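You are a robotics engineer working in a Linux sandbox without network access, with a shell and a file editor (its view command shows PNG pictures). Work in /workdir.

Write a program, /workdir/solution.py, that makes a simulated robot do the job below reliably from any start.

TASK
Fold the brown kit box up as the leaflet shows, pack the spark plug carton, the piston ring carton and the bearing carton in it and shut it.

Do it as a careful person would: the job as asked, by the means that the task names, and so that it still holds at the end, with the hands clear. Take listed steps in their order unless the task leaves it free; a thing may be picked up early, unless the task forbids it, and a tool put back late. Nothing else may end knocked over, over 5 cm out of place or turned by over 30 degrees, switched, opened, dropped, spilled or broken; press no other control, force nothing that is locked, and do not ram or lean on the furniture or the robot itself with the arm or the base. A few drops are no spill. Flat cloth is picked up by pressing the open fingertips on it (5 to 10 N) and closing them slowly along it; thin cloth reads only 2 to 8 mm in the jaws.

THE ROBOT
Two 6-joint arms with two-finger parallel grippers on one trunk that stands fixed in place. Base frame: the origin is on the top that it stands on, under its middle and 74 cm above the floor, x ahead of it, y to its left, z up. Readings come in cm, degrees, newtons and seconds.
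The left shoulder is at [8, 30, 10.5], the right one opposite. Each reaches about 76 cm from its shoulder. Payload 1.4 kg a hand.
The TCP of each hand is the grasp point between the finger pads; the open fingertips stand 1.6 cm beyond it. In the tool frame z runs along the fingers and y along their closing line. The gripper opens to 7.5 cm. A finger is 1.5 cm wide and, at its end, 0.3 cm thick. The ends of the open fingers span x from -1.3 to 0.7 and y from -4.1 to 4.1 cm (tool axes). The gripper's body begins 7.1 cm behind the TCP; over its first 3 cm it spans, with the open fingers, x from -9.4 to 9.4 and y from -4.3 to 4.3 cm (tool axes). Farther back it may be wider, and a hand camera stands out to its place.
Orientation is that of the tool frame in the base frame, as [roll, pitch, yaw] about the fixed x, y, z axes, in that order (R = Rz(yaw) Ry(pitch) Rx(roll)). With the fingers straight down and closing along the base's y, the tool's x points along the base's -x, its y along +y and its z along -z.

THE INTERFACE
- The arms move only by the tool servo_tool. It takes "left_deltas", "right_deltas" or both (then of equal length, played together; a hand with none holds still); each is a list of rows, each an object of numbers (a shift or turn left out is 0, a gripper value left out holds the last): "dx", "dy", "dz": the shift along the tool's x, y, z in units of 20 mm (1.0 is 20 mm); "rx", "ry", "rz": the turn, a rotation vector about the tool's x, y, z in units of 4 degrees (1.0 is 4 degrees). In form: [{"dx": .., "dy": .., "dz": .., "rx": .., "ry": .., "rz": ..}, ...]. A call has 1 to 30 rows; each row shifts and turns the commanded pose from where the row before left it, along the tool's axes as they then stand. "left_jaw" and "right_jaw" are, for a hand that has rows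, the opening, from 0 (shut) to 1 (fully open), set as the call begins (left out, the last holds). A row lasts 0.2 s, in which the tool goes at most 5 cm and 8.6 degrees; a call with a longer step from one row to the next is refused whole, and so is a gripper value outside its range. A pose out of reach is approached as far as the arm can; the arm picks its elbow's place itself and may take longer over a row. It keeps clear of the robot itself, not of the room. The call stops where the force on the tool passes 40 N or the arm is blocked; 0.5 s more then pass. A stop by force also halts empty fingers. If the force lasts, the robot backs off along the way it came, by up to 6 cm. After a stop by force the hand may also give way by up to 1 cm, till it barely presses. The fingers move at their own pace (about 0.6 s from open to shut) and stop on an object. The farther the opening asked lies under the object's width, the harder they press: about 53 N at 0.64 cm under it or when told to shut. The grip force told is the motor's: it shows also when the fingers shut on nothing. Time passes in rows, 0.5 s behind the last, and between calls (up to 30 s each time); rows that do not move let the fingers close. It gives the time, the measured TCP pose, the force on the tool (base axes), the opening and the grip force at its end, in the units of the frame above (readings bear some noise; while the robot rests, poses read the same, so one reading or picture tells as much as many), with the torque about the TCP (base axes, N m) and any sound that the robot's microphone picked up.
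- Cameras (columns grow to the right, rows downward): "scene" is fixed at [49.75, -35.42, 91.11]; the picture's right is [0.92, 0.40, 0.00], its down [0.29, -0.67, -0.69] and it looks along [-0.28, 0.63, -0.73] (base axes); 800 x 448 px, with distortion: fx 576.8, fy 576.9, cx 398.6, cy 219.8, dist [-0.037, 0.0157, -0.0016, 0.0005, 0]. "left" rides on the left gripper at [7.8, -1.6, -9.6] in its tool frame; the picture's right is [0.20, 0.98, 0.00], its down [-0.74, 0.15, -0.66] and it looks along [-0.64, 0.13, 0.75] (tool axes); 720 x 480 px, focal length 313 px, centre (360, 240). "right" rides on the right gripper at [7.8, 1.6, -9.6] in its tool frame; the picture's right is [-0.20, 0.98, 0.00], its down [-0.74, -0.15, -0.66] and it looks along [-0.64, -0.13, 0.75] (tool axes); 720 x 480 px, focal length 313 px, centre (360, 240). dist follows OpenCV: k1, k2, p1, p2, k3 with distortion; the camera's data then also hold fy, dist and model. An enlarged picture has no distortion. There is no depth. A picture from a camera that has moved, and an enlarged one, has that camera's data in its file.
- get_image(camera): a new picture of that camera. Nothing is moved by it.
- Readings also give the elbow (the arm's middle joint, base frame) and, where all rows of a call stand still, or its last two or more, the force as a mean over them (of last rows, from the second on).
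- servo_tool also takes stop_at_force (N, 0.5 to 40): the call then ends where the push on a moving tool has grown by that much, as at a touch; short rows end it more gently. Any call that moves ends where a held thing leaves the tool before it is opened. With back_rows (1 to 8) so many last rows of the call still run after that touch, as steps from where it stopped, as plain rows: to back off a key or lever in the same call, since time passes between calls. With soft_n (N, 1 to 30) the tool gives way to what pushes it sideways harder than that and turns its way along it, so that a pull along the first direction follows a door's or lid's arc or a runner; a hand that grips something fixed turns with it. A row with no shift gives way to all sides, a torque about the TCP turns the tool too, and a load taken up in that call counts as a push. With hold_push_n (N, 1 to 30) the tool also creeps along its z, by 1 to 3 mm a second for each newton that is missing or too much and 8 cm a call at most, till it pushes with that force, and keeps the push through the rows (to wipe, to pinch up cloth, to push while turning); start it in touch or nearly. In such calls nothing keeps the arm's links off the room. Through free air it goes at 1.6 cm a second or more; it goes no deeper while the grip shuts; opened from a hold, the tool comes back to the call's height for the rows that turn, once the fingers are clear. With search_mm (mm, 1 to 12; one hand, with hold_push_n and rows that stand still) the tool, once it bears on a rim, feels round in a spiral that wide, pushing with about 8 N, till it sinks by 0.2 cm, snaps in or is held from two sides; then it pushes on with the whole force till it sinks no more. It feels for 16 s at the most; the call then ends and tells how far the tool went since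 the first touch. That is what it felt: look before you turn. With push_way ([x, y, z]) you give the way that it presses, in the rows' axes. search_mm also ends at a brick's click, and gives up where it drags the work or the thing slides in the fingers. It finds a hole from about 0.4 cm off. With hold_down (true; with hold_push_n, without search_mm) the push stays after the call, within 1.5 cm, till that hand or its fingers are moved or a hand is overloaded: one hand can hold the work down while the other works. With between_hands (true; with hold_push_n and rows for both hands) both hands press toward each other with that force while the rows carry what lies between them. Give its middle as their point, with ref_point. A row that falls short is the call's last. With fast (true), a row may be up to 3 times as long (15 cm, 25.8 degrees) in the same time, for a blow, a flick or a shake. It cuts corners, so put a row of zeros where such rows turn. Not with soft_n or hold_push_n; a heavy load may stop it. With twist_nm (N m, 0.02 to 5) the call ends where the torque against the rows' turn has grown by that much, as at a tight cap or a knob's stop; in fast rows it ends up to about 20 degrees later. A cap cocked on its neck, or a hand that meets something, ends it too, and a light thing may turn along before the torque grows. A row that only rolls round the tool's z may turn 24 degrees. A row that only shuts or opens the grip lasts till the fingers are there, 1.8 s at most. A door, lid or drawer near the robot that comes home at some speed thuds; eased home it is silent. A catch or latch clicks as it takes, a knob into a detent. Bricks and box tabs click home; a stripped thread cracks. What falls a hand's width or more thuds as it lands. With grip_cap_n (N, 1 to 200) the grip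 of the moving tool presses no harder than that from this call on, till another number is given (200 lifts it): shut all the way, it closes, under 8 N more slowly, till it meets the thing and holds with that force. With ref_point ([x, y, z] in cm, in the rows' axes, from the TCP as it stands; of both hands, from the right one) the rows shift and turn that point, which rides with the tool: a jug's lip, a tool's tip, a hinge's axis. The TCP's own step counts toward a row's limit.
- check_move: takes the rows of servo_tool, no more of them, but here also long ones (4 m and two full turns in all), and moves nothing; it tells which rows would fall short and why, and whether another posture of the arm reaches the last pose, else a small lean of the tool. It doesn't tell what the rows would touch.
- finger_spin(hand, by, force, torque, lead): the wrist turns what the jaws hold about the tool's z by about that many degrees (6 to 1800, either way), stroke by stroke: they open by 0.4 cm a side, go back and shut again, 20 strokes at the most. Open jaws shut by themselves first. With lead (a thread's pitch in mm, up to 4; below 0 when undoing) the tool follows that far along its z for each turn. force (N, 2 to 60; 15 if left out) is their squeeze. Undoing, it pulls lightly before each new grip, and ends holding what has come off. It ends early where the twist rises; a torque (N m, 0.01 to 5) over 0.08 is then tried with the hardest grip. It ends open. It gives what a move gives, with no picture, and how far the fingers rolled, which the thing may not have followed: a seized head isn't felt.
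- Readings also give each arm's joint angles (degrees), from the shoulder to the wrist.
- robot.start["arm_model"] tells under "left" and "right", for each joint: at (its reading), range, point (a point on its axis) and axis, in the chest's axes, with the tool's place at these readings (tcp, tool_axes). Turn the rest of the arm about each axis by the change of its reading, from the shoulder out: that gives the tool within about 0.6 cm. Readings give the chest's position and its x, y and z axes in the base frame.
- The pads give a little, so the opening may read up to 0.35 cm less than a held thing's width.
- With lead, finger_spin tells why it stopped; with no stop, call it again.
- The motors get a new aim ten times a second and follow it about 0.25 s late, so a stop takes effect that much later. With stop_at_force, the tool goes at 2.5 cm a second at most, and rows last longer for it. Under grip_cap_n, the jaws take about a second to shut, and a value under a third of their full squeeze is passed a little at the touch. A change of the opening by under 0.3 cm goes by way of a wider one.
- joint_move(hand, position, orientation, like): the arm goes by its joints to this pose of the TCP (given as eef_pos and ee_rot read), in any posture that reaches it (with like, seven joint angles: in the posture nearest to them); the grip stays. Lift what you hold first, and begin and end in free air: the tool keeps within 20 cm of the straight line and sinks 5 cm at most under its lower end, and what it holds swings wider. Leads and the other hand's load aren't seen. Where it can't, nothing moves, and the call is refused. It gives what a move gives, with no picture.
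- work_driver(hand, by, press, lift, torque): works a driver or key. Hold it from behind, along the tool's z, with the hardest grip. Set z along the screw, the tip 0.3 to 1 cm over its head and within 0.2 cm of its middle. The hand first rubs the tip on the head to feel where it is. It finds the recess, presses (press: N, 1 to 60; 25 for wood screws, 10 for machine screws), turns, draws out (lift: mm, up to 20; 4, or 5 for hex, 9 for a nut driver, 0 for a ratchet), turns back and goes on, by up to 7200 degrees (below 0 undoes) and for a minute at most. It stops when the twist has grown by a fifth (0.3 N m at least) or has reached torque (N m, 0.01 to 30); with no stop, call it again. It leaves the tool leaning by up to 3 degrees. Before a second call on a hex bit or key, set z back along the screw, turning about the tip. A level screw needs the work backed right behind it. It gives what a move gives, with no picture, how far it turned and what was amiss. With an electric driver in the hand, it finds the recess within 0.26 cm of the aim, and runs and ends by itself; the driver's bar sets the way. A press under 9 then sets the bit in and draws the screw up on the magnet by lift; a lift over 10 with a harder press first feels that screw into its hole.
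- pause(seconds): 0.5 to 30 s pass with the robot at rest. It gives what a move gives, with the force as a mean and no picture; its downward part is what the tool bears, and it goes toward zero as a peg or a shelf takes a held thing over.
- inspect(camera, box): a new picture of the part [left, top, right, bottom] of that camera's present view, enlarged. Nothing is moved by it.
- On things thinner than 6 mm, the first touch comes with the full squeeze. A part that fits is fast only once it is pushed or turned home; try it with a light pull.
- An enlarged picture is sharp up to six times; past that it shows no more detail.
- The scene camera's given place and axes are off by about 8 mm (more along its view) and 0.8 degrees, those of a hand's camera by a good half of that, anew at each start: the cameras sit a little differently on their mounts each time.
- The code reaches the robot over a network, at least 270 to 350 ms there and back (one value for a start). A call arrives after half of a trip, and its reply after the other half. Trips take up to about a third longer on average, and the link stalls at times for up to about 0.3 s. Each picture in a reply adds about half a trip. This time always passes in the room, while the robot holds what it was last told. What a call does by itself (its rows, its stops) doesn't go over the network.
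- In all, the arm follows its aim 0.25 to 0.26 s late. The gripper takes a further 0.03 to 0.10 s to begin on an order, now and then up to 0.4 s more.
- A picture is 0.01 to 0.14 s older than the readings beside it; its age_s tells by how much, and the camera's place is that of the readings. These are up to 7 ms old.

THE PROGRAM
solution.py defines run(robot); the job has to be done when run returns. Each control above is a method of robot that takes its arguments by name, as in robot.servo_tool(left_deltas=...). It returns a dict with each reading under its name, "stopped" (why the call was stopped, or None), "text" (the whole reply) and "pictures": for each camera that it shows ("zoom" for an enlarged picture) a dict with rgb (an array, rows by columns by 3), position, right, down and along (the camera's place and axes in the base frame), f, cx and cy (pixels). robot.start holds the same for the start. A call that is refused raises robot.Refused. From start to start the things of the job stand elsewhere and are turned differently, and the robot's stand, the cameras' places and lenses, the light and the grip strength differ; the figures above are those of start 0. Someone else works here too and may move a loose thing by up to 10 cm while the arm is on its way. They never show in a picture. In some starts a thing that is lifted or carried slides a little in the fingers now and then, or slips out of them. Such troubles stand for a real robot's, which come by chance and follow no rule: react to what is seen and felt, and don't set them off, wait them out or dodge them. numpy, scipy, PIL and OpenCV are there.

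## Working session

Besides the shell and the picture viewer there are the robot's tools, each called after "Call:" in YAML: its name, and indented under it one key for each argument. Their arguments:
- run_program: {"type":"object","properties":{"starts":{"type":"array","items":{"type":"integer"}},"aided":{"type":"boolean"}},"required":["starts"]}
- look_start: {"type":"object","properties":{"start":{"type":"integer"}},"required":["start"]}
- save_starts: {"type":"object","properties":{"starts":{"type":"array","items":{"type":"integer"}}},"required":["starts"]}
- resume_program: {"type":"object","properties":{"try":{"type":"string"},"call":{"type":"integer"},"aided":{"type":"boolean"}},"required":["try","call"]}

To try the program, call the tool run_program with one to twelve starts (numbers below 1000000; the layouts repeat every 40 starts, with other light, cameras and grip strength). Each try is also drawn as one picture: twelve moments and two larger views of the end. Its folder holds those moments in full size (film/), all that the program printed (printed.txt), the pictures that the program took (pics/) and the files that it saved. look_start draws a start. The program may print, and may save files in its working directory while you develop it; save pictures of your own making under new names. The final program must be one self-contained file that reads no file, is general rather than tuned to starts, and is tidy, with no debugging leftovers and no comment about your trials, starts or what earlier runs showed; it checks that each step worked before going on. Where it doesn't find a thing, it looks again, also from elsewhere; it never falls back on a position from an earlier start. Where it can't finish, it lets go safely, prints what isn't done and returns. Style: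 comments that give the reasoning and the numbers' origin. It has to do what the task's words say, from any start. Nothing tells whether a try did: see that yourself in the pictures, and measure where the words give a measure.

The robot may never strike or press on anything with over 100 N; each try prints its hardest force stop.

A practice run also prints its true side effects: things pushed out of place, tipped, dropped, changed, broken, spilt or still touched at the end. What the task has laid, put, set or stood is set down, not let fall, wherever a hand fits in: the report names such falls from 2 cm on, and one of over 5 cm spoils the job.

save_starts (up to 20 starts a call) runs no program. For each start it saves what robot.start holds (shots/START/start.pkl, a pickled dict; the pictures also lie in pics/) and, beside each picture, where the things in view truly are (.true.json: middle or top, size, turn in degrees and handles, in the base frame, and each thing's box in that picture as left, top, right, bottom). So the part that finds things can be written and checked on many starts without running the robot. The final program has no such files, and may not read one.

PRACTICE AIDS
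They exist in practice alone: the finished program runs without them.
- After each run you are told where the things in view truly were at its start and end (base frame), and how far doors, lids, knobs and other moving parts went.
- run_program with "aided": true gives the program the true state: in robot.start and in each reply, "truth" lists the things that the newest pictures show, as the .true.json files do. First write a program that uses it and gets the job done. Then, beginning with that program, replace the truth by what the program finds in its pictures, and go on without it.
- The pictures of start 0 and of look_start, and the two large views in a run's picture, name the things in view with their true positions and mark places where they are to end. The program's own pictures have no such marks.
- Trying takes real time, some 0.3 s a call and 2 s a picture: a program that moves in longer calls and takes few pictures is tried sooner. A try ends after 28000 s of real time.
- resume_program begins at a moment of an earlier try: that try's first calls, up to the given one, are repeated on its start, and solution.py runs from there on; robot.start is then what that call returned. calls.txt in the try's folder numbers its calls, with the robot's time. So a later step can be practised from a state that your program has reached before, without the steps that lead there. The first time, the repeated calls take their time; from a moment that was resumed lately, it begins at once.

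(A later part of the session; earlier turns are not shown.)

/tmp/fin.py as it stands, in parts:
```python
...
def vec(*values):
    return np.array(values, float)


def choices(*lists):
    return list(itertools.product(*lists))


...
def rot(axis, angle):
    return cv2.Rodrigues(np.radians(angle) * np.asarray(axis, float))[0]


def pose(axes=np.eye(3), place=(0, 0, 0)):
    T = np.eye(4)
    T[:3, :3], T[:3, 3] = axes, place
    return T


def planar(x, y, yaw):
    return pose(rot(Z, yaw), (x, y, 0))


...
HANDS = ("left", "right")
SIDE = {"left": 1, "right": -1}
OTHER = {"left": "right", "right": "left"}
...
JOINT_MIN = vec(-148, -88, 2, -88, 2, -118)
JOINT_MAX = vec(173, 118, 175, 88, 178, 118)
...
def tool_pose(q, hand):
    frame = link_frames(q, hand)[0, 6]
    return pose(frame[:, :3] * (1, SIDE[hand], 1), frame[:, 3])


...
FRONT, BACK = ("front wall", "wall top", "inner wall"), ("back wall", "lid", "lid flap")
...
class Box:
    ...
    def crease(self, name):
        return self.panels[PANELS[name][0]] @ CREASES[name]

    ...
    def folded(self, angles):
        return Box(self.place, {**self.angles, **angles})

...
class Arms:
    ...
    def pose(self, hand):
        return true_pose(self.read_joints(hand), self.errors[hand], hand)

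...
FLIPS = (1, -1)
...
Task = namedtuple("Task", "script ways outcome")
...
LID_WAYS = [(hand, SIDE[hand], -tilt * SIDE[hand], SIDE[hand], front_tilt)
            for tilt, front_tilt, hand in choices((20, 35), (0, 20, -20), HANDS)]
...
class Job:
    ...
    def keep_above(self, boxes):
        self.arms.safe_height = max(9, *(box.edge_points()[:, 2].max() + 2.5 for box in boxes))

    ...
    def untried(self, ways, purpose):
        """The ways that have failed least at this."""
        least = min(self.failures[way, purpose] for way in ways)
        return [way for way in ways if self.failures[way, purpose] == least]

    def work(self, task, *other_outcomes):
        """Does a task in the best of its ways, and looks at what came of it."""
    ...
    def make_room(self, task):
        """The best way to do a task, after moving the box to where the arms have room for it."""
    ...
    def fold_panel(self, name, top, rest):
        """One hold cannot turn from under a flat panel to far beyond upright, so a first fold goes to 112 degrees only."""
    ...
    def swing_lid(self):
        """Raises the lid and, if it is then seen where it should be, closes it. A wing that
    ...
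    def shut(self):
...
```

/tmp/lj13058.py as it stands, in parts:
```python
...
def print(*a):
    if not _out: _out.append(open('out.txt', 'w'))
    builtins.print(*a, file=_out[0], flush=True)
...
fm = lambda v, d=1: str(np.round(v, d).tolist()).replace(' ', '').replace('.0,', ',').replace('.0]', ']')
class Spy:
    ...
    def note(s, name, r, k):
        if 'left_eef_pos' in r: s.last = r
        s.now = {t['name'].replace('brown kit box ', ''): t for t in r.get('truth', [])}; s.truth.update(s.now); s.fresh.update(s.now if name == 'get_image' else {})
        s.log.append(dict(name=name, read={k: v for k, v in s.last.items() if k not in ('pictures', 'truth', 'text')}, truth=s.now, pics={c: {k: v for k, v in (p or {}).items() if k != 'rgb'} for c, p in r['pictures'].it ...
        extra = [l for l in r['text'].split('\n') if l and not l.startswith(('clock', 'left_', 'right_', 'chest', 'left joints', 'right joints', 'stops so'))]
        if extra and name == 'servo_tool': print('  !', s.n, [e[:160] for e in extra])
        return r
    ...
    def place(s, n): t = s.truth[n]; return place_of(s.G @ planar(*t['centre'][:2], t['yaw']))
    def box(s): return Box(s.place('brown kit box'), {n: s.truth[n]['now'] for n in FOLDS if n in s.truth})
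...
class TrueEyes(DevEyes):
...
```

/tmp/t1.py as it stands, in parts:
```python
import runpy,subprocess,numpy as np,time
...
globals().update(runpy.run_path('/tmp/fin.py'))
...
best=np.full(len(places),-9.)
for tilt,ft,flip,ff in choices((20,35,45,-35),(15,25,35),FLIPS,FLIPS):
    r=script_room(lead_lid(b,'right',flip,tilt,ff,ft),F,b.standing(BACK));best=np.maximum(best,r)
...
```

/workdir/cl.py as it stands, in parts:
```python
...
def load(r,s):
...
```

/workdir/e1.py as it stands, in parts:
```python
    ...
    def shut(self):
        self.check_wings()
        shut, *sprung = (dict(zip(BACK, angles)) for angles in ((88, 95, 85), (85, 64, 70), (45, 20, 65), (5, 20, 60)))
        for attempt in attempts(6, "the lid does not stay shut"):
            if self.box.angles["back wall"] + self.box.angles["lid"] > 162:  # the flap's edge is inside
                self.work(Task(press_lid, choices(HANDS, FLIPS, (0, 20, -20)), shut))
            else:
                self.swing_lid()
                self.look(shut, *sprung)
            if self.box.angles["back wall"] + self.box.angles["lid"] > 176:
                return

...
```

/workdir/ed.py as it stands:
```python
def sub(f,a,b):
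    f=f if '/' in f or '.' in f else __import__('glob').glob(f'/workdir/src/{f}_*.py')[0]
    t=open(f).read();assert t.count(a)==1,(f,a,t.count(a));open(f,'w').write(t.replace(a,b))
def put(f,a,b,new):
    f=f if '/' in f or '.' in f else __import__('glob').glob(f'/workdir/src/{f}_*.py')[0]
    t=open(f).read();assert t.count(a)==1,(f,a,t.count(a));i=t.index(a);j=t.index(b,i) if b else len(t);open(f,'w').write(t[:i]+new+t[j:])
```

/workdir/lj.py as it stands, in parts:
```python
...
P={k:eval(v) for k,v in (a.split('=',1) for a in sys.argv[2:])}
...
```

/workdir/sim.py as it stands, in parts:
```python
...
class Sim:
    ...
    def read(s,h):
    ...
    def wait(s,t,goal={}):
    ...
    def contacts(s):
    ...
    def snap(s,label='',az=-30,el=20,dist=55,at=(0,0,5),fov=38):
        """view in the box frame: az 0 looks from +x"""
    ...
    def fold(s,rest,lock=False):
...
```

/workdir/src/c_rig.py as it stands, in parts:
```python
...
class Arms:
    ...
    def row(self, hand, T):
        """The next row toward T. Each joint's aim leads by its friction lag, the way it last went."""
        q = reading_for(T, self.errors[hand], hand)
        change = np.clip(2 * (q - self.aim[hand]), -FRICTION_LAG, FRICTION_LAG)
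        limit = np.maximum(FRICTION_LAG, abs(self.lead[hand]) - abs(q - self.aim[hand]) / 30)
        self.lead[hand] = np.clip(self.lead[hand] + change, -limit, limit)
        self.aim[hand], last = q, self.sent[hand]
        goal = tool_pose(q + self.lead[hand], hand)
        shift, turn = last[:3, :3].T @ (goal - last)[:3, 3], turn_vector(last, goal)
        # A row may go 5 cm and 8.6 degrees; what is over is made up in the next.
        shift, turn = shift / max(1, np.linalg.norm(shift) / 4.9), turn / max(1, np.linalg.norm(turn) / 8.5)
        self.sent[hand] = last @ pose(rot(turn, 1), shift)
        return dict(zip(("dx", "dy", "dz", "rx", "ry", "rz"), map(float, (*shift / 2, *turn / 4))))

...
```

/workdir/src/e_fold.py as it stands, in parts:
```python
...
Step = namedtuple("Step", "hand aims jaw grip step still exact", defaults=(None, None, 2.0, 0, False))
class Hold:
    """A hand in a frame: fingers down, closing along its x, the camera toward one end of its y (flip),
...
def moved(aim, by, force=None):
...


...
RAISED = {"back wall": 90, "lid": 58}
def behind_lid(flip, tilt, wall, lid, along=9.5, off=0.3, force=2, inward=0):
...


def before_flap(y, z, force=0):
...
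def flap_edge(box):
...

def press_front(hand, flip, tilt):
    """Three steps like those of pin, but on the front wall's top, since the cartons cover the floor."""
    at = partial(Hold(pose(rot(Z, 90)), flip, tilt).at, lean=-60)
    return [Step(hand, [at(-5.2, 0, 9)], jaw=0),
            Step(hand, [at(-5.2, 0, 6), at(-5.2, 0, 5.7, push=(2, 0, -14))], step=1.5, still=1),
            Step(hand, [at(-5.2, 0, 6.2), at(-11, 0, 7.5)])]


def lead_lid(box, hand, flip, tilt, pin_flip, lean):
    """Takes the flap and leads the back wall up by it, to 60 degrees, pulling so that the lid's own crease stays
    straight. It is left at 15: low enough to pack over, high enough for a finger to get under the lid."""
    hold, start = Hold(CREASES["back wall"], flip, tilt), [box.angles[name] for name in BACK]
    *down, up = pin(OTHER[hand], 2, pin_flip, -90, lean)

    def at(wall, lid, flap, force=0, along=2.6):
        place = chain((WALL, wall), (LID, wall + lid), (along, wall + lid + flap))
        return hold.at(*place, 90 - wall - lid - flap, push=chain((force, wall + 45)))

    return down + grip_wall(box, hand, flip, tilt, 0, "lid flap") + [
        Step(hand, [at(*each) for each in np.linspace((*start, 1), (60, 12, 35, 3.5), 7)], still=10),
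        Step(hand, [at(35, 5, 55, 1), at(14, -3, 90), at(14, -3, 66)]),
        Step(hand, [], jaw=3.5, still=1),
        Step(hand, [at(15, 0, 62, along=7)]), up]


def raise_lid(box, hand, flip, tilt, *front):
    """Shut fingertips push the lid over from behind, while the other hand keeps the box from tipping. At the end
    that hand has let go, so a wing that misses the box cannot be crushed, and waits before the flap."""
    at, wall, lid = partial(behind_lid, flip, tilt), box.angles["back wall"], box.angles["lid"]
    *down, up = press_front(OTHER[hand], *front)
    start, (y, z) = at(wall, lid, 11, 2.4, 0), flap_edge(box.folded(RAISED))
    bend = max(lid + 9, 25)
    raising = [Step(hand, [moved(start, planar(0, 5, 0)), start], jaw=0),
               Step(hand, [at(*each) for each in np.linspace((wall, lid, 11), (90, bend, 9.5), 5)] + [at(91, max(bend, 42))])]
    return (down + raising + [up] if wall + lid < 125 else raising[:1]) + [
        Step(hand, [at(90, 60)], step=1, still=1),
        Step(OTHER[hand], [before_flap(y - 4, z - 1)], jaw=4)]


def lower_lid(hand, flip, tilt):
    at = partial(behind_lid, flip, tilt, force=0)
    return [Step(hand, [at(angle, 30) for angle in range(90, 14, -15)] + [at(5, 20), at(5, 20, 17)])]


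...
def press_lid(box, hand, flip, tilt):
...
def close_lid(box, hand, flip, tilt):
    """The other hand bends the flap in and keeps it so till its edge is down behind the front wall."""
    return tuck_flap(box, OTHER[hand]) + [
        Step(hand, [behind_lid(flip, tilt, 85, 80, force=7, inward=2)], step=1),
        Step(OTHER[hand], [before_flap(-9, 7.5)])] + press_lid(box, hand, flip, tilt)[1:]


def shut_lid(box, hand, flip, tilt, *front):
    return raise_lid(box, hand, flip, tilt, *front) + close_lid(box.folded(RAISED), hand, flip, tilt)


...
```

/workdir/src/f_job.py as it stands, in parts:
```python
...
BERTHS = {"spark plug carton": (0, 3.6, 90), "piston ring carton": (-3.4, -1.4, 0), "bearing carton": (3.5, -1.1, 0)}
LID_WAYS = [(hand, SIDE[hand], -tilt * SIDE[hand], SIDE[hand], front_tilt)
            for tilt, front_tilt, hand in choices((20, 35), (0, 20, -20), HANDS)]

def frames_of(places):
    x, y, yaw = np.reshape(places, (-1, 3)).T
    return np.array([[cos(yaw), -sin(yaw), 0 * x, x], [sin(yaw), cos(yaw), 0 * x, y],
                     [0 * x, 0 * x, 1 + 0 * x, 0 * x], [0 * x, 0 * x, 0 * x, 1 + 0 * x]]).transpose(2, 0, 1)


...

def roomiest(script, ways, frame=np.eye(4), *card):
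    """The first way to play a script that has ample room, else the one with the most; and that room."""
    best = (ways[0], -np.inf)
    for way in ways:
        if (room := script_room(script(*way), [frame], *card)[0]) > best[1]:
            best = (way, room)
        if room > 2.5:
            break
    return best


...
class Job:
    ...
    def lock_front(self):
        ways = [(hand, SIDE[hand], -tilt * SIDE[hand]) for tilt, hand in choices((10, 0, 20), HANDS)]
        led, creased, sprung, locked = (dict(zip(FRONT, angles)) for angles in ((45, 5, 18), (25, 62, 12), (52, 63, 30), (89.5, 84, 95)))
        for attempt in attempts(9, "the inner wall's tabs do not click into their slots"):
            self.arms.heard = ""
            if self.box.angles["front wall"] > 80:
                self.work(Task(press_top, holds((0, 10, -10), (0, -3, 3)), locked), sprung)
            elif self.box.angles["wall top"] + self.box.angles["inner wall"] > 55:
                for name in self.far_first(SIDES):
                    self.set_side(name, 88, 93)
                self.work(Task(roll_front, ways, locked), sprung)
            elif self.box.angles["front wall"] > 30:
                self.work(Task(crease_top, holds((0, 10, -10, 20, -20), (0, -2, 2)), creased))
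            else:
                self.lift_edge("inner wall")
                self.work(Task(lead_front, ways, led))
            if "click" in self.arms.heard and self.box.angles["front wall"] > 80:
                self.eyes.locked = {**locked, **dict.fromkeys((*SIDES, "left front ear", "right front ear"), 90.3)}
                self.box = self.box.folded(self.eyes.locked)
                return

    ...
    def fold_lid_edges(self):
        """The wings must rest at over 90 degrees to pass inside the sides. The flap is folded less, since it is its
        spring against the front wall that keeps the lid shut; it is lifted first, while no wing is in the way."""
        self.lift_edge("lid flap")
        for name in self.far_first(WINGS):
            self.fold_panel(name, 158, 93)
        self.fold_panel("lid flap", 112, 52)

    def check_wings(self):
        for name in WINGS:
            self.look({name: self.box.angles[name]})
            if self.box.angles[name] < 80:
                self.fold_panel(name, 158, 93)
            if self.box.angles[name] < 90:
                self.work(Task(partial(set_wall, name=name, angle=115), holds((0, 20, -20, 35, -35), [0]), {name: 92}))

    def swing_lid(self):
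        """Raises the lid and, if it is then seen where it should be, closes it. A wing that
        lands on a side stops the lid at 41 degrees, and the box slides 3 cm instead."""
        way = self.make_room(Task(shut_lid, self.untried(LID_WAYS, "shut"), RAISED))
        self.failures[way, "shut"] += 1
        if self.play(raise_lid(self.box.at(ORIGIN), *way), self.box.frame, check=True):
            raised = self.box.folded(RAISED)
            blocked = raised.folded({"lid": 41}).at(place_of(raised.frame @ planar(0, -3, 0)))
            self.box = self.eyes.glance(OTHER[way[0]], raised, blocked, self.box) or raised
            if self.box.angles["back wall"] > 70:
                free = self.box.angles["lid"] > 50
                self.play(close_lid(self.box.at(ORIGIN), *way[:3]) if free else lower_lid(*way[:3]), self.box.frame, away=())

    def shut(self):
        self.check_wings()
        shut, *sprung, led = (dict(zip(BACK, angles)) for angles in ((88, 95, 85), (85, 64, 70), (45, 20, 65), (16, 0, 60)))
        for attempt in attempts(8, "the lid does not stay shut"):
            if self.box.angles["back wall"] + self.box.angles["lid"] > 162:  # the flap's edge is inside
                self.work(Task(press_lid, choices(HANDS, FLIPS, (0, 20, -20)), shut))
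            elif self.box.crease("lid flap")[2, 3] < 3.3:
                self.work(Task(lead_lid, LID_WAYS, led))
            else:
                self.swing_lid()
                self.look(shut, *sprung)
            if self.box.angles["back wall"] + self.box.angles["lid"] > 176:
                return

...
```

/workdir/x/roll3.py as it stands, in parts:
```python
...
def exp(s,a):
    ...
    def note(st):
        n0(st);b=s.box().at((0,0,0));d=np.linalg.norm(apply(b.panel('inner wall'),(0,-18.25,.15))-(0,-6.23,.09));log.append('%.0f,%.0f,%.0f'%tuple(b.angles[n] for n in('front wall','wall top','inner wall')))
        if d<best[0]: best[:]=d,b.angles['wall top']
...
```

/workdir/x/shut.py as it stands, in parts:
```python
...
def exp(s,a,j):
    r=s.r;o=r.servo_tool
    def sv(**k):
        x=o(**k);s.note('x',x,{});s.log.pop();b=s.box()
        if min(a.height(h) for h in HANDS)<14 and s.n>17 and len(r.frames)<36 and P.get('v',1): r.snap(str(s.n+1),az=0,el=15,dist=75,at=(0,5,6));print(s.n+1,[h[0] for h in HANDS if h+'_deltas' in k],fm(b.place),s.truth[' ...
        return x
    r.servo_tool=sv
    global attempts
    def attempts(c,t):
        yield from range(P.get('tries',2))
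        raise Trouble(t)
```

```bash
cd /workdir && python3 - <<'E'
from ed import *
put('e','def press_front(','def lead_lid(','')
put('e','def raise_lid(','def lower_lid(','''def raise_lid(box, hand, flip, tilt, front_tilt):
    """Shut fingertips push the lid over from behind, while the other hand presses on the front wall so that the box
    stays put. At the end that hand has let go, so a wing that misses the box cannot be crushed, and waits before the flap."""
    at, other, lid = partial(behind_lid, flip, tilt), OTHER[hand], box.angles["lid"]
    on_front = partial(Hold(pose(rot(Z, 90)), flip, front_tilt).at, lean=-60)
    wall, bend = max(box.angles["back wall"], 11 - 0.7 * lid), np.clip(lid + 9, 25, 60)
    start, (y, z) = at(wall, lid, 11, 2.4, 0), flap_edge(box.folded(RAISED))
    steps = [Step(hand, [moved(start, planar(0, 5, 0)), start], jaw=0),
             Step(hand, [at(*each) for each in np.linspace((wall, lid, 11), (90, bend, 9.5), 5)] + [at(91, max(bend, 42))])]
    if wall + lid < 125:
        steps = [Step(other, [on_front(-5.2, 0, 9)], jaw=0),
                 Step(other, [on_front(-5.2, 0, 6), on_front(-5.2, 0, 5.7, push=(2, 0, -14))], step=1.5, still=1),
                 *steps,
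                 Step(other, [on_front(-5.2, 0, 6.2), on_front(-11, 0, 7.5)])]
    return steps + [Step(hand, [at(90, 60)], step=1, still=1), Step(other, [before_flap(y - 4, z - 1)], jaw=4)]


''')
sub('e','''def shut_lid(box, hand, flip, tilt, *front):
    return raise_lid(box, hand, flip, tilt, *front)''','''def shut_lid(box, hand, flip, tilt, front_tilt):
    return raise_lid(box, hand, flip, tilt, front_tilt)''')
put('f','LID_WAYS = ','\n\ndef frames_of','')
sub('f','''        way = self.make_room(Task(shut_lid, self.untried(LID_WAYS, "shut"), RAISED))''','''        way = self.make_room(Task(shut_lid, self.untried(facing((20, 35), (0, 20, -20)), "shut"), RAISED))''')
sub('f','''def roomiest(''','''def facing(tilts, *more):
    """The ways for a hand to work on the end of the box that faces its arm, the camera and the fingers pointing outward."""
    return [(hand, SIDE[hand], -tilt * SIDE[hand], *rest) for tilt, *rest, hand in choices(tilts, *more, HANDS)]


def roomiest(''')
sub('f','''        ways = [(hand, SIDE[hand], -tilt * SIDE[hand]) for tilt, hand in choices((10, 0, 20), HANDS)]''','''        ways = facing((10, 0, 20))''')
sub('f','''            elif self.box.crease("lid flap")[2, 3] < 3.3:
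                self.work(Task(lead_lid, LID_WAYS, led))
''','')
sub('f','''shut, *sprung, led = (dict(zip(BACK, angles)) for angles in ((88, 95, 85), (85, 64, 70), (45, 20, 65), (16, 0, 60)))
        for attempt in attempts(8,''','''shut, *sprung = (dict(zip(BACK, angles)) for angles in ((88, 95, 85), (85, 64, 70), (45, 20, 65), (5, 20, 60)))
        for attempt in attempts(6,''')
sub('f','''        self.fold_panel("lid flap", 112, 52)
''','''        self.fold_panel("lid flap", 112, 52)
        self.crease_back()

    def crease_back(self):
        for attempt in attempts(5, "the back wall does not come off the bench"):
            self.work(Task(lead_lid, facing((35, 20), FLIPS, (25, 15)), dict(zip(BACK, (16, 0, 62)))))
            if self.box.crease("lid flap")[2, 3] > 3.3 - attempt / 2:
                return
''')
sub('x/shut.py','''    global attempts
''','''    j.crease_back()
    global attempts
''')
sub('x/shut.py','s.n>17 and','')
sub('x/shut.py',"'tries',2","'tries',1")
E
python3 lj.py [101,102,103,104] first=8 last=8 x="'x/shut.py'" at="(29,-9,-6)" wing=95 err=.4; cut -c1-170 /tmp/lj/101/out.txt; for n in 102 103 104; do grep -v "^[0-9]* \[" /tmp/lj/$n/out.txt | grep "bw="| cut -c1-150; done
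```

```text
101 38s move box:1  > :2 TROUBLE the lid does not stay shut END clock 115 
102 37s move box:1  > :2 TROUBLE the lid does not stay shut END clock 121 
103 47s move box:1  > :2 TROUBLE the lid does not stay shut END clock 115 
104 43s move box:1  > :2 TROUBLE the lid does not stay shut END clock 121 
13 move box to [30,-6,-12]
14 ['l'] [29.2,-9.1,-6] 0 [0, 0, 59] {}
16 ['r'] [29.2,-9.1,-5] 0 [0, 0, 59] {}
17 ['r'] [29.2,-9.1,-5] 0 [0, 0, 59] {}
18 ['r'] [29.8,-9.3,-6] 0 [0, 0, 59] {'left side/right finger1': 41.9, 'left side/right finger-1': 42.1}
19 ['r'] [30.5,-5,-11] 2 [-2, -1, 59] {'left side/right finger1': 41.9, 'left side/right finger-1': 42.1}
20 ['r'] [30.5,-5.1,-11] 0 [0, 0, 59] {}
21 ['r'] [30.5,-5.1,-11] 0 [0, 0, 59] {}
21 to [30,-6,-12]
22 ['r'] [30.5,-5.1,-11] 0 [0, 0, 59] {}
23 look [30.5,-5.1,-11]
23 > lead_lid  left 1 -35 -1 25 room 3.6
25 ['r'] [30.5,-5.1,-11] 0 [0, 0, 59] {}
26 ['r'] [30.5,-5.1,-11] 0 [0, 0, 59] {'base/right finger-1': 24.3}
27 ['l'] [30.5,-5.1,-11] 0 [0, 0, 59] {'base/right finger-1': 25.1}
28 ['l'] [30.5,-5,-11] 0 [0, 0, 59] {'base/right finger-1': 25.1}
29 ['l'] [30.5,-5,-11] 0 [0, 0, 59] {'base/right finger-1': 25.1}
30 ['l'] [30.9,-5.1,-10] 0 [0, 0, 64] {'base/right finger-1': 38.4, 'left finger1/lid flap': 43.2, 'left finger-1/lid flap': 19.0}
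31 ['l'] [30.3,-3.9,-13] 0 [70, 11, 25] {'base/right finger-1': 23.6, 'left finger1/lid flap': 41.1, 'left finger-1/lid flap': 42.8}
32 ['l'] [30.5,-4,-10] 0 [19, 0, 60] {'base/right finger-1': 24.5, 'left finger1/lid flap': 43.2, 'left finger-1/lid flap': 40.8}
33 ['l'] [30.5,-4,-11] 0 [21, 0, 43] {'base/right finger-1': 23.5}
34 ['l'] [30.5,-4,-11] 0 [23, 0, 43] {'base/right finger-1': 23.5}
35 ['r'] [30.5,-4,-11] 0 [23, 0, 43] {}
36 ['r'] [30.5,-4,-11] 0 [23, 0, 43] {}
37 ['l'] [30.5,-4,-11] 0 [23, 0, 43] {}
38 look [30.5,-4,-11] bw=23 lid=-0 lf=43
== 8 shut the lid call 38 clock 69
40 look [30.5,-4,-11] llw=95
42 look [30.5,-4,-11] rlw=95
42 > shut_lid  left 1 -35 0 room 2.4
44 ['r'] [30.5,-4,-11] 0 [23, 0, 43] {}
45 ['r'] [30.5,-4,-10] 0 [23, 0, 43] {'right finger-1/wall top': 14.1}
46 ['l'] [30.5,-4,-10] 0 [24, 0, 43] {'right finger-1/wall top': 13.9}
47 ['l'] [30.5,-4,-10] 0 [24, 0, 43] {'right finger-1/wall top': 14.9}
48 ['l'] [30.5,-4,-10] 0 [90, 46, 43] {'right finger-1/wall top': 14.1, 'left finger1/lid': 2.8}
49 ['r'] [30.4,-4.7,-11] 0 [90, 43, 43] {'left finger1/lid': 2.1}
50 ['l'] [30.3,-7,-12] 0 [90, 47, 43] {'left finger1/lid': 2.7}
51 ['r'] [30.2,-7,-12] 0 [90, 47, 43] {'left finger1/lid': 2.6}
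52 ['l'] [28.2,-16.5,-7] 0 [41, 13, 42] {}
53 ['l'] [28.2,-16.5,-7] 0 [41, 13, 42] {}
54 ['r'] [28.2,-16.5,-7] 0 [41, 13, 42] {}
55 look [28.2,-16.5,-7] bw=41 lid=13 lf=42
TROUBLE the lid does not stay shut
END clock 115 lfe=90 lbe=90 ls=90 llw=95 rfe=89 rbe=90 rs=89 rlw=95 iw=90 wt=90 fw=90 lf=42 lid=13 bw=41
38 look [29,-4.1,-12] bw=16 lid=-0 lf=53
56 look [26.4,-16.2,-8] bw=41 lid=12 lf=52
END clock 121 lfe=90 lbe=90 ls=90 llw=95 rfe=89 rbe=91 rs=89 rlw=95 iw=90 wt=90 fw=90 lf=52 lid=12 bw=41
38 look [29.4,-4,-11] bw=21 lid=-0 lf=46
55 look [26.9,-15.9,-11] bw=41 lid=13 lf=45
END clock 115 lfe=90 lbe=90 ls=90 llw=95 rfe=89 rbe=91 rs=89 rlw=95 iw=90 wt=90 fw=90 lf=44 lid=13 bw=41
38 look [29.5,-4.1,-12] bw=19 lid=-0 lf=48
56 look [27.2,-16.2,-9] bw=41 lid=13 lf=46
END clock 121 lfe=90 lbe=90 ls=90 llw=95 rfe=89 rbe=90 rs=89 rlw=95 iw=90 wt=90 fw=90 lf=46 lid=13 bw=41
```

```bash
cd /workdir && python3 - <<'E'
from ed import *
sub('e','(60, 12, 35, 3.5), 7)], still=10),','(54, 12, 45, 3), 7)], still=10),')
sub('e','''Step(hand, [at(35, 5, 55, 1), at(14, -3, 90), at(14, -3, 66)]),
        Step(hand, [], jaw=3.5, still=1),''','''Step(hand, [at(35, 5, 70, 1), at(14, -3, 110)], still=10),
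        Step(hand, [at(14, -3, 75)]),
        Step(hand, [], jaw=3.5, still=1),''')
sub('e','to 60 degrees, pulling','to 54 degrees, pulling')
sub('x/shut.py','''    j.crease_back()
''','''    j.crease_back();r.m.body('base').mass+=P.get('m',.3)
''')
E
sed -i 's/choices((20,35,45,-35),(15,25,35)/choices((20,35),(15,25)/' /tmp/t1.py; python3 /tmp/t1.py
python3 lj.py [101,102,103,104] first=8 last=8 x="'x/shut.py'" at="(29,-9,-6)" wing=95 err=.4; cut -c1-170 /tmp/lj/101/out.txt | tail -n +16; for n in 102 103 104; do grep -v "^[0-9]* \[" /tmp/lj/$n/out.txt | grep "bw="| cut -c1-150; done
```

```text
-1 20 1 15 2.5 [ 34.  -8. 188.] 31 0
-1 20 -1 15 3.1 [ 18.   4. 228.] 68 2
-1 20 1 25 3.1 [ 28.  -4. 204.] 138 5
-1 20 -1 25 3.4 [ 18.   4. 228.] 130 18
-1 35 1 15 3.7 [ 24.  16. 212.] 311 113
-1 35 -1 15 2.7 [ 16. -10. 228.] 30 0
-1 35 1 25 4.4 [ 28.  12. 204.] 396 199
-1 35 -1 25 4.2 [ 20. -10. 228.] 233 24
469
101 49s move box:1  > :2 DONE END clock 124 
102 48s move box:1  > :2 TIGHT:2 TROUBLE the lid does not stay shut END clock 128 
103 49s move box:1  > :2 DONE END clock 123 
104 47s move box:1  > :2 DONE END clock 125 
28 ['l'] [30.5,-5,-11] 0 [0, 0, 59] {'base/right finger-1': 25.1}
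29 ['l'] [30.5,-5,-11] 0 [0, 0, 59] {'base/right finger-1': 25.1}
30 ['l'] [30.9,-5.1,-10] 0 [0, 0, 64] {'base/right finger-1': 38.4, 'left finger1/lid flap': 43.2, 'left finger-1/lid flap': 19.0}
31 ['l'] [30.5,-3.8,-12] 0 [65, 12, 33] {'base/right finger-1': 27.3, 'left finger1/lid flap': 24.9, 'left finger-1/lid flap': 9.8}
32 ['l'] [30.2,-3.9,-11] 0 [14, 11, 102] {'base/right finger-1': 15.6, 'left finger1/lid flap': 113.5, 'left finger-1/lid flap': 111.6}
33 ['l'] [30.4,-4.1,-11] 0 [18, 2, 68] {'base/right finger-1': 25.4, 'left finger1/lid flap': 43.5, 'left finger-1/lid flap': 40.6}
34 ['l'] [30.4,-4.1,-11] 0 [20, 1, 52] {'base/right finger-1': 23.9, 'left finger1/lid flap': 0.9}
35 ['l'] [30.4,-4.1,-11] 0 [20, 0, 50] {'base/right finger-1': 23.8}
36 ['r'] [30.4,-4.1,-11] 0 [20, 0, 50] {}
37 ['r'] [30.4,-4.1,-11] 0 [20, 0, 50] {}
38 ['l'] [30.4,-4.1,-11] 0 [20, 0, 50] {}
39 look [30.4,-4.1,-11] bw=20 lid=-0 lf=50
== 8 shut the lid call 39 clock 71
41 look [30.4,-4.1,-11] llw=95
43 look [30.4,-4.1,-11] rlw=95
43 > shut_lid  left 1 -35 0 room 2.4
45 ['r'] [30.4,-4.1,-11] 0 [20, 0, 50] {}
46 ['r'] [30.4,-4,-11] 0 [20, 0, 50] {'right finger-1/wall top': 13.9}
47 ['l'] [30.4,-4,-11] 0 [20, 0, 50] {'right finger-1/wall top': 14.7}
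48 ['l'] [30.4,-4,-11] 0 [21, 0, 50] {'right finger-1/wall top': 13.8}
49 ['l'] [30.4,-3.9,-10] 0 [90, 47, 50] {'right finger-1/wall top': 13.9, 'left finger1/lid': 2.7}
50 ['r'] [30.4,-4,-10] 0 [90, 46, 50] {'left finger1/lid': 2.3}
51 ['l'] [30.3,-5.7,-11] 0 [90, 54, 50] {'left finger1/lid': 2.6}
52 ['r'] [30.3,-5.7,-11] 0 [90, 54, 50] {'left finger1/lid': 2.2}
53 ['r'] [30.3,-5.7,-11] 0 [90, 54, 50] {'left finger1/lid': 2.2}
54 ['r'] [30.3,-5.7,-11] 0 [90, 54, 50] {'left finger1/lid': 2.2}
55 ['r'] [30.3,-5.6,-11] 0 [81, 67, 99] {'left back ear/left lid wing': 0.6, 'right back ear/right lid wing': 2.8, 'left finger1/lid': 4.1, 'lid flap/right finger1': 4.1,
56 ['l'] [30.3,-5.6,-11] 0 [88, 74, 105] {'right finger1/wall top': 4.1, 'right finger-1/wall top': 2.9, 'left finger1/lid': 12.1, 'lid flap/right finger1': 7.5}
57 ['r'] [30.3,-5.7,-11] 0 [86, 82, 93] {'right back ear/right lid wing': 1.6, 'inner wall/lid flap': 3.8, 'left finger1/lid': 5.9}
58 ['l'] [30.3,-5.6,-10] 0 [88, 95, 84] {'left back ear/lid': 9.0, 'lid/right back ear': 11.3, 'inner wall/lid flap': 10.6, 'left finger1/lid': 9.4}
62 look [30.3,-5.6,-10] bw=88 lid=95 lf=84
DONE
END clock 124 lfe=90 lbe=92 ls=90 llw=95 rfe=90 rbe=91 rs=90 rlw=98 iw=90 wt=90 fw=90 lf=84 lid=95 bw=88
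39 look [28.9,-4.7,-13] bw=12 lid=-0 lf=62
62 look [28.9,-4.6,-13] bw=37 lid=38 lf=38
END clock 128 lfe=90 lbe=90 ls=90 llw=95 rfe=90 rbe=91 rs=90 rlw=97 iw=90 wt=90 fw=90 lf=38 lid=38 bw=37
39 look [29,-4.2,-12] bw=18 lid=-0 lf=54
62 look [29,-5.9,-14] bw=88 lid=95 lf=84
END clock 123 lfe=90 lbe=91 ls=90 llw=95 rfe=90 rbe=90 rs=90 rlw=98 iw=90 wt=90 fw=90 lf=84 lid=95 bw=88
39 look [29.4,-4.1,-12] bw=17 lid=-0 lf=55
62 look [29.6,-4.7,-13] bw=88 lid=95 lf=84
END clock 125 lfe=90 lbe=91 ls=90 llw=95 rfe=90 rbe=90 rs=90 rlw=96 iw=90 wt=90 fw=90 lf=84 lid=95 bw=88
```

```bash
cd /workdir && cut -c1-170 /tmp/lj/102/out.txt | tail -n +30
```

```text
43 look [28.9,-4.7,-13] rlw=95
43 > shut_lid  left 1 -35 0 room 2.3
45 ['r'] [28.9,-4.7,-13] 0 [12, 0, 62] {}
46 ['r'] [28.9,-4.7,-13] 0 [12, 0, 62] {'right finger-1/wall top': 14.7}
47 ['l'] [28.9,-4.7,-13] 0 [13, 0, 62] {'right finger-1/wall top': 15.0}
48 ['l'] [28.9,-4.7,-13] 0 [13, 0, 62] {'right finger-1/wall top': 15.0}
49 ['l'] [28.8,-4.7,-12] 0 [90, 36, 61] {'right finger-1/wall top': 15.1, 'left finger1/lid': 2.8}
50 ['r'] [28.9,-4.7,-12] 0 [90, 36, 61] {'left finger1/lid': 2.4}
51 ['l'] [28.9,-4.7,-12] 0 [90, 53, 61] {'left finger1/lid': 2.5}
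52 ['r'] [28.9,-4.7,-12] 0 [90, 53, 61] {'left finger1/lid': 2.3}
53 ['r'] [28.9,-4.7,-12] 0 [90, 53, 61] {'left finger1/lid': 2.3}
54 ['r'] [28.9,-4.7,-12] 0 [90, 53, 61] {'left finger1/lid': 2.3}
55 ['r'] [28.9,-4.7,-12] 0 [81, 66, 99] {'right back ear/right lid wing': 1.8, 'left finger1/lid': 3.7, 'lid flap/right finger1': 1.2, 'lid flap/right finger-1': 2.6}
56 ['l'] [28.9,-4.7,-12] 0 [84, 74, 96] {'left back ear/left lid wing': 4.1, 'right back ear/right lid wing': 6.9, 'left finger1/lid': 7.1, 'lid flap/right finger1': 3.1}
57 ['r'] [28.8,-4.6,-12] 0 [85, 81, 62] {'left back ear/left lid wing': 1.2, 'right back ear/right lid wing': 3.4, 'left finger1/lid': 2.7}
58 ['l'] [28.8,-4.6,-13] 0 [90, 87, 22] {'lid flap/wall top': 6.6, 'left finger1/lid': 11.9}
62 look [28.9,-4.6,-13] bw=37 lid=38 lf=38
TROUBLE the lid does not stay shut
  ! 63 ['right hand out of reach', 'TIGHT right row 4 q[-10.  -1.  73.  89.  90.   0.] joint,reach,own [-0.3  6.7  7.2] apart 19.5']
  ! 64 ['right hand out of reach', 'TIGHT right row 1 q[-10.   0.  70.  89.  90.   0.] joint,reach,own [-0.3  6.2  7.2] apart 19.4']
END clock 128 lfe=90 lbe=90 ls=90 llw=95 rfe=90 rbe=91 rs=90 rlw=97 iw=90 wt=90 fw=90 lf=38 lid=38 bw=37
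```

```bash
cd /workdir && python3 - <<'E'
from ed import *
sub('c','goal = tool_pose(q + self.lead[hand], hand)','goal = tool_pose(np.clip(q + self.lead[hand], JOINT_MIN, JOINT_MAX), hand)')
sub('e','85, 80, force=7','85, 81, force=7')
E
python3 lj.py [102,105] first=8 last=8 x="'x/shut.py'" at="(29,-9,-6)" wing=95 err=.4 tries=3; cut -c1-170 /tmp/lj/102/out.txt | tail -n +42;  grep "bw=" /tmp/lj/105/out.txt; python3 - <<'E'
import pickle
s=pickle.load(open('/workdir/shots/0/start.pkl','rb'));m=s['arm_model']['left']
print([j['range'] for j in (m['joints'] if 'joints' in m else m.values()) if isinstance(j,dict)] if 'range' not in m else m['range'])
E
```

```text
102 50s move box:1  > :4 TIGHT:2 TROUBLE the lid does not stay shut END clock 183 
105 50s move box:1  > :4 TIGHT:2 TROUBLE the lid does not stay shut END clock 182 
55 ['r'] [28.9,-4.7,-12] 0 [81, 66, 99] {'right back ear/right lid wing': 1.8, 'left finger1/lid': 3.7, 'lid flap/right finger1': 1.2, 'lid flap/right finger-1': 2.6}
56 ['l'] [28.9,-4.7,-12] 0 [84, 75, 96] {'left back ear/left lid wing': 4.4, 'right back ear/right lid wing': 7.5, 'left finger1/lid': 7.1, 'lid flap/right finger1': 3.2}
57 ['r'] [28.8,-4.6,-13] 0 [86, 82, 62] {'left back ear/left lid wing': 0.8, 'right back ear/right lid wing': 3.1, 'left finger1/lid': 2.8}
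58 ['l'] [28.8,-4.6,-13] 0 [90, 87, 24] {'lid flap/wall top': 6.5, 'left finger1/lid': 11.7}
62 look [28.9,-4.6,-13] bw=37 lid=38 lf=39
62 > shut_lid  left 1 -35 20 room 2.3
74 look [29,-9.4,-18] bw=42 lid=41 lf=39
74 > shut_lid  left 1 -20 20 room 2.3
86 look [28.5,-14,-22] bw=42 lid=41 lf=39
TROUBLE the lid does not stay shut
  ! 87 ['right hand out of reach', 'TIGHT right row 4 q[-10.  -1.  73.  88.  90.   0.] joint,reach,own [-0.   6.7  7.6] apart 21.1']
  ! 88 ['TIGHT right row 0 q[-10.  -0.  72.  87.  90.   0.] joint,reach,own [0.2 6.6 7.8] apart 21.1']
END clock 183 lfe=90 lbe=98 ls=91 llw=97 rfe=90 rbe=98 rs=91 rlw=99 iw=90 wt=90 fw=90 lf=39 lid=41 bw=42
39 look [29.9,-3.9,-12] bw=12 lid=-1 lf=61
62 look [29.9,-3.8,-12] bw=37 lid=38 lf=39
74 look [30.1,-8.9,-16] bw=42 lid=41 lf=39
86 look [30,-14,-16] bw=42 lid=41 lf=39
END clock 182 lfe=90 lbe=98 ls=91 llw=97 rfe=90 rbe=98 rs=91 rlw=98 iw=90 wt=90 fw=90 lf=39 lid=41 bw=42
[[-148.0, 173.0], [-88.0, 118.0], [0.0, 0.0], [2.0, 175.0], [-88.0, 88.0], [2.0, 178.0], [-118.0, 118.0]]
```

```bash
cd /workdir && python3 - <<'E'
from ed import *
sub('c','JOINT_MIN, JOINT_MAX), hand)','JOINT_MIN + 1, JOINT_MAX - 1), hand)')
E
cat > x/shut2.py <<'E'
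TrueEyes.survey=lambda e:0
def setup():
    r=Sim((30,-6,-10),(29.5,-31,-90),seed=P['n']);k=P['n']%8;e=P.get('e',.5)
    # offsets: where the hands truly go
    r.off={'left':vec(0,*[(1,1),(1,1),(-1,-1),(-1,-1),(1,-1),(-1,1),(0,0),(1,1)][k])*(0,e,e*.7),'right':vec(0,*[(-1,1),(1,-1),(-1,1),(1,-1),(1,1),(-1,-1),(0,0),(1,1)][k])*(0,e,e*.7)}
    w,l,f=P.get('rest',(17,0,58));r.m.body('base').mass+=P.get('m',.4)
    r.fold({'side':88,'ear':P.get('ear',92),'front wall':90,'wall top':90,'inner wall':90,'wing':P.get('wing',94),'flap':f,'back wall':w,'lid':l},True);r.clicked=1
    for n,p in (('back wall',54),('lid flap',112)): r.peak[r.H.index(n)]=max(p,r.peak[r.H.index(n)])
    return r
def exp(s,a,j):
    r=s.r;o=r.servo_tool;T=[]
    if 'mod' in P: exec(open('/workdir/x/'+P['mod']).read(),globals())
    def sv(**k):
        x=o(**k);s.note('x',x,{});s.log.pop();b=s.box();c=r.contacts();t='%.0f,%.0f,%.0f'%tuple(b.angles[n] for n in BACK)+'e'*any('ear/' in k and 'wing' in k for k in c)
        if T or b.angles['back wall']>60: T.append(t)
        if P.get('v'): r.snap(str(s.n+1),az=0,el=10,dist=60,at=(0,3,7))
        print(s.n+1,[h[0] for h in HANDS if h+'_deltas' in k],fm(b.place),s.truth['brown kit box']['tilt'],t,{k:v for k,v in c.items() if "finger" in k or "lid" in k})
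        return x
    r.servo_tool=sv;j.keep_above([j.box]);j.make_room=lambda t:('left',1,-20,0)
    j.swing_lid();r.wait(3);b=s.box();print('RES','OK ' if b.angles['back wall']+b.angles['lid']>176 else 'BAD',*T[1:],'y%.1f'%(b.place[1]+6));P['last']=0;a.park=lambda h:0
E
python3 lj.py "range(200,208)" first=8 x="'x/shut2.py'"
```

```text
200 10s  RES BAD 90,35,58 90,52,58 90,52,58 90,52,58 90,52,58 90,52,58 83,62,93 83,70,83e 85,79,57e 90,85,44 72,58,57e y0.2
201 11s  RES BAD 90,35,58 90,51,58 90,51,58 90,51,58 90,51,58 90,51,58 80,66,115e 83,71,112e 84,75,65e 87,87,43 84,77,64e y-0.2
202 9s  RES BAD 90,52,58 90,59,58 90,59,58 90,59,58 90,59,58 90,59,58 87,65,97 90,69,95 90,69,94 91,86,31 86,77,50 y-3.9
203 11s  RES BAD 90,52,58 90,59,58 90,59,57 90,59,57 90,59,57 90,59,57 90,59,97 91,70,98 90,70,98 90,70,98 84,76,87e y-3.8
204 8s  RES OK  90,40,58 90,58,58 90,58,58 90,58,58 90,58,58 90,58,58 85,65,110 85,77,107e 85,80,93e 88,95,84 88,95,84 y0.0
205 10s  RES OK  90,46,58 90,53,58 90,53,58 90,53,58 90,53,58 90,53,58 83,63,95 89,72,111 85,77,93e 87,95,84e 88,95,84e y-2.1
206 8s  RES OK  90,42,58 90,55,58 90,56,58 90,56,58 90,56,58 83,66,102 85,78,105e 85,80,93e 87,95,83 88,95,84 y-0.8
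207 9s  RES BAD 90,34,58 90,51,58 90,51,58 90,51,58 90,51,58 90,51,58 80,64,114e 83,72,108e 85,78,62e 89,86,43 72,58,59 y0.1
```

```bash
cd /workdir && python3 - <<'E'
from ed import *
sub('x/shut2.py','''    return r
''','''    r.cmd={h:r.read(h)[0] for h in HANDS}
    return r
''')
sub('x/shut2.py',"if T or b.angles['back wall']>60: T.append(t)","if (T or b.angles['back wall']>60) and t not in T[-1:]: T.append(t)")
E
cat > x/m1.py <<'E'
def tuck_flap(box, hand):
    y, z = flap_edge(box) - (0, 1)
    return [Step(hand, [before_flap(y - 4, z), before_flap(y - 1.2, z)], exact=True),
            Step(hand, [before_flap(y, z), before_flap(y / 2 - 2.4, z / 4 + 5.25, 2.5), before_flap(P.get('ty',-4.6), P.get('tz',7), P.get('tf',4))], step=1)]
def close_lid(box, hand, flip, tilt):
    return tuck_flap(box, OTHER[hand]) + [
        Step(hand, [behind_lid(flip, tilt, P.get('cw',88), P.get('cl',86), force=P.get('cf',7), inward=P.get('ci',3))], step=1),
        Step(OTHER[hand], [before_flap(-9, 7.5)])] + press_lid(box, hand, flip, tilt)[1:]
E
python3 lj.py "range(200,208)" first=8 x="'x/shut2.py'" e=.6;  python3 lj.py "range(200,208)" first=8 x="'x/shut2.py'" e=1 mod="'m1.py'"
```

```text
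200 10s  RES BAD 90,54,58 82,66,95 83,71,91e 86,81,61e 90,85,43 74,59,58 y0.1
201 10s  RES BAD 90,37,58 90,54,58 81,66,110e 83,73,110e 85,80,62e 90,85,43 73,59,62e y-0.3
202 10s  RES BAD 90,56,58 87,61,96 90,69,94 90,80,63 91,86,29 78,62,46e y-2.2
203 10s  RES BAD 90,48,58 90,57,58 87,62,101 90,71,110 90,80,97 90,89,90 90,85,94 y-1.4
204 9s  RES OK  90,58,58 83,68,108 85,77,106e 85,80,93e 88,95,84 y0.0
205 9s  RES OK  90,54,58 85,62,95 88,74,104 86,80,93e 87,95,83e 88,95,84 y-0.9
206 11s  RES OK  90,42,58 90,56,58 83,66,102 85,78,104e 85,80,93e 88,95,83 87,95,84 y-0.8
207 9s  RES BAD 90,54,58 81,66,109e 84,74,106e 85,81,62e 90,85,43 73,59,58e y0.1
200 11s  RES BAD 90,52,58 85,59,88 85,75,70e 86,85,56e 86,87,46e 73,59,57 y0.2
201 10s  RES OK  90,52,58 80,65,114e 84,75,113e 84,77,92e 87,95,84e y0.3
202 12s  RES BAD 90,52,58 90,60,58 88,62,92 91,70,86 90,84,46 90,86,30 79,63,50 y-3.1
203 11s  RES BAD 90,52,58 90,59,58 90,59,57 90,59,97 91,69,98 90,70,98 84,76,86e y-3.9
204 12s  RES OK  90,58,58 83,68,111 85,79,105e 86,86,91e 87,96,83e 87,95,84e y-0.4
205 11s  RES BAD 90,53,58 87,58,86 90,70,87 90,83,54 90,85,40 70,58,58 y-1.9
206 12s  RES OK  90,42,58 90,56,58 83,66,102 88,73,110 86,85,92e 87,95,83e 88,95,84e y-1.1
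207 11s  RES OK  90,51,58 80,65,115e 85,78,106e 85,81,93e 87,95,83e 87,95,84e y0.7
```

```bash
cd /workdir && python3 lj.py "[202]" first=8 x="'x/shut2.py'" e=.6 v=1; cat /tmp/lj/202/out.txt | cut -c1-200 | sed -n 5,16p; sed -n 11,15p /tmp/lj/206/out.txt | cut -c1-200
```

```text
202 15s  RES BAD 90,56,58 87,61,96 90,69,94 90,80,63 91,86,29 78,62,46e y-2.2
5 ['l'] [30.1,-5.8,-10] 0 14,-0,58 {'right finger-1/wall top': 14.9}
6 ['l'] [30,-5.8,-9] 0 90,48,58 {'right finger-1/wall top': 14.6, 'left finger1/lid': 2.5}
7 ['r'] [30,-6,-9] 0 90,48,58 {'left finger1/lid': 2.5}
8 ['l'] [30.1,-7.5,-10] 0 90,56,58 {'left finger1/lid': 2.4}
9 ['r'] [30.1,-7.5,-10] 0 90,56,58 {'left finger1/lid': 2.1}
10 ['r'] [30.1,-7.5,-10] 0 90,56,58 {'left finger1/lid': 2.1}
11 ['r'] [30.1,-7.5,-10] 0 90,56,58 {'left finger1/lid': 2.2}
12 ['r'] [30.1,-7.5,-10] 0 87,61,96 {'left finger1/lid': 6.2, 'lid flap/right finger1': 4.4}
13 ['l'] [30.1,-7.5,-10] 0 90,69,94 {'left back ear/lid': 0.7, 'lid/right back ear': 0.3, 'lid flap/wall top': 9.1, 'left finger1/lid': 16.3, 'lid flap/right finger1': 8.7}
14 ['r'] [30.1,-8.1,-10] 0 90,80,63 {'left back ear/lid': 24.9, 'lid/right back ear': 28.5, 'left finger1/lid': 4.5}
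15 ['l'] [30.1,-8.1,-10] 0 91,86,29 {'left back ear/lid': 45.9, 'lid/right back ear': 82.2, 'lid flap/wall top': 6.1, 'left finger1/lid': 13.6}
16 ['l'] [30.2,-8.2,-10] 0 78,62,46e {'left back ear/left lid wing': 0.6, 'right back ear/right lid wing': 0.7, 'left finger1/lid flap': 0.7}
11 ['r'] [30.1,-6.6,-9] 0 90,56,58 {'left finger1/lid': 2.1}
12 ['r'] [30.1,-6.6,-9] 0 83,66,102 {'left finger1/lid': 5.0, 'lid flap/right finger1': 4.0, 'lid flap/right finger-1': 0.3}
13 ['l'] [30.1,-6.6,-9] 0 88,73,110 {'right finger-1/wall top': 3.3, 'inner wall/right finger1': 2.7, 'inner wall/right finger-1': 5.0, 'left finger1/lid': 18.7, 'lid flap/right finger1': 9.4, 'lid fl
14 ['r'] [30.1,-7.5,-10] 0 86,85,92e {'left back ear/left lid wing': 1.9, 'right back ear/right lid wing': 1.8, 'inner wall/lid flap': 2.6, 'left finger1/lid': 4.9}
15 ['l'] [30.1,-7.2,-10] 0 87,95,83e {'left back ear/lid': 8.1, 'left back ear/left lid wing': 4.1, 'lid/right back ear': 13.1, 'right back ear/right lid wing': 1.5, 'inner wall/lid flap': 5.1, 'left 
```

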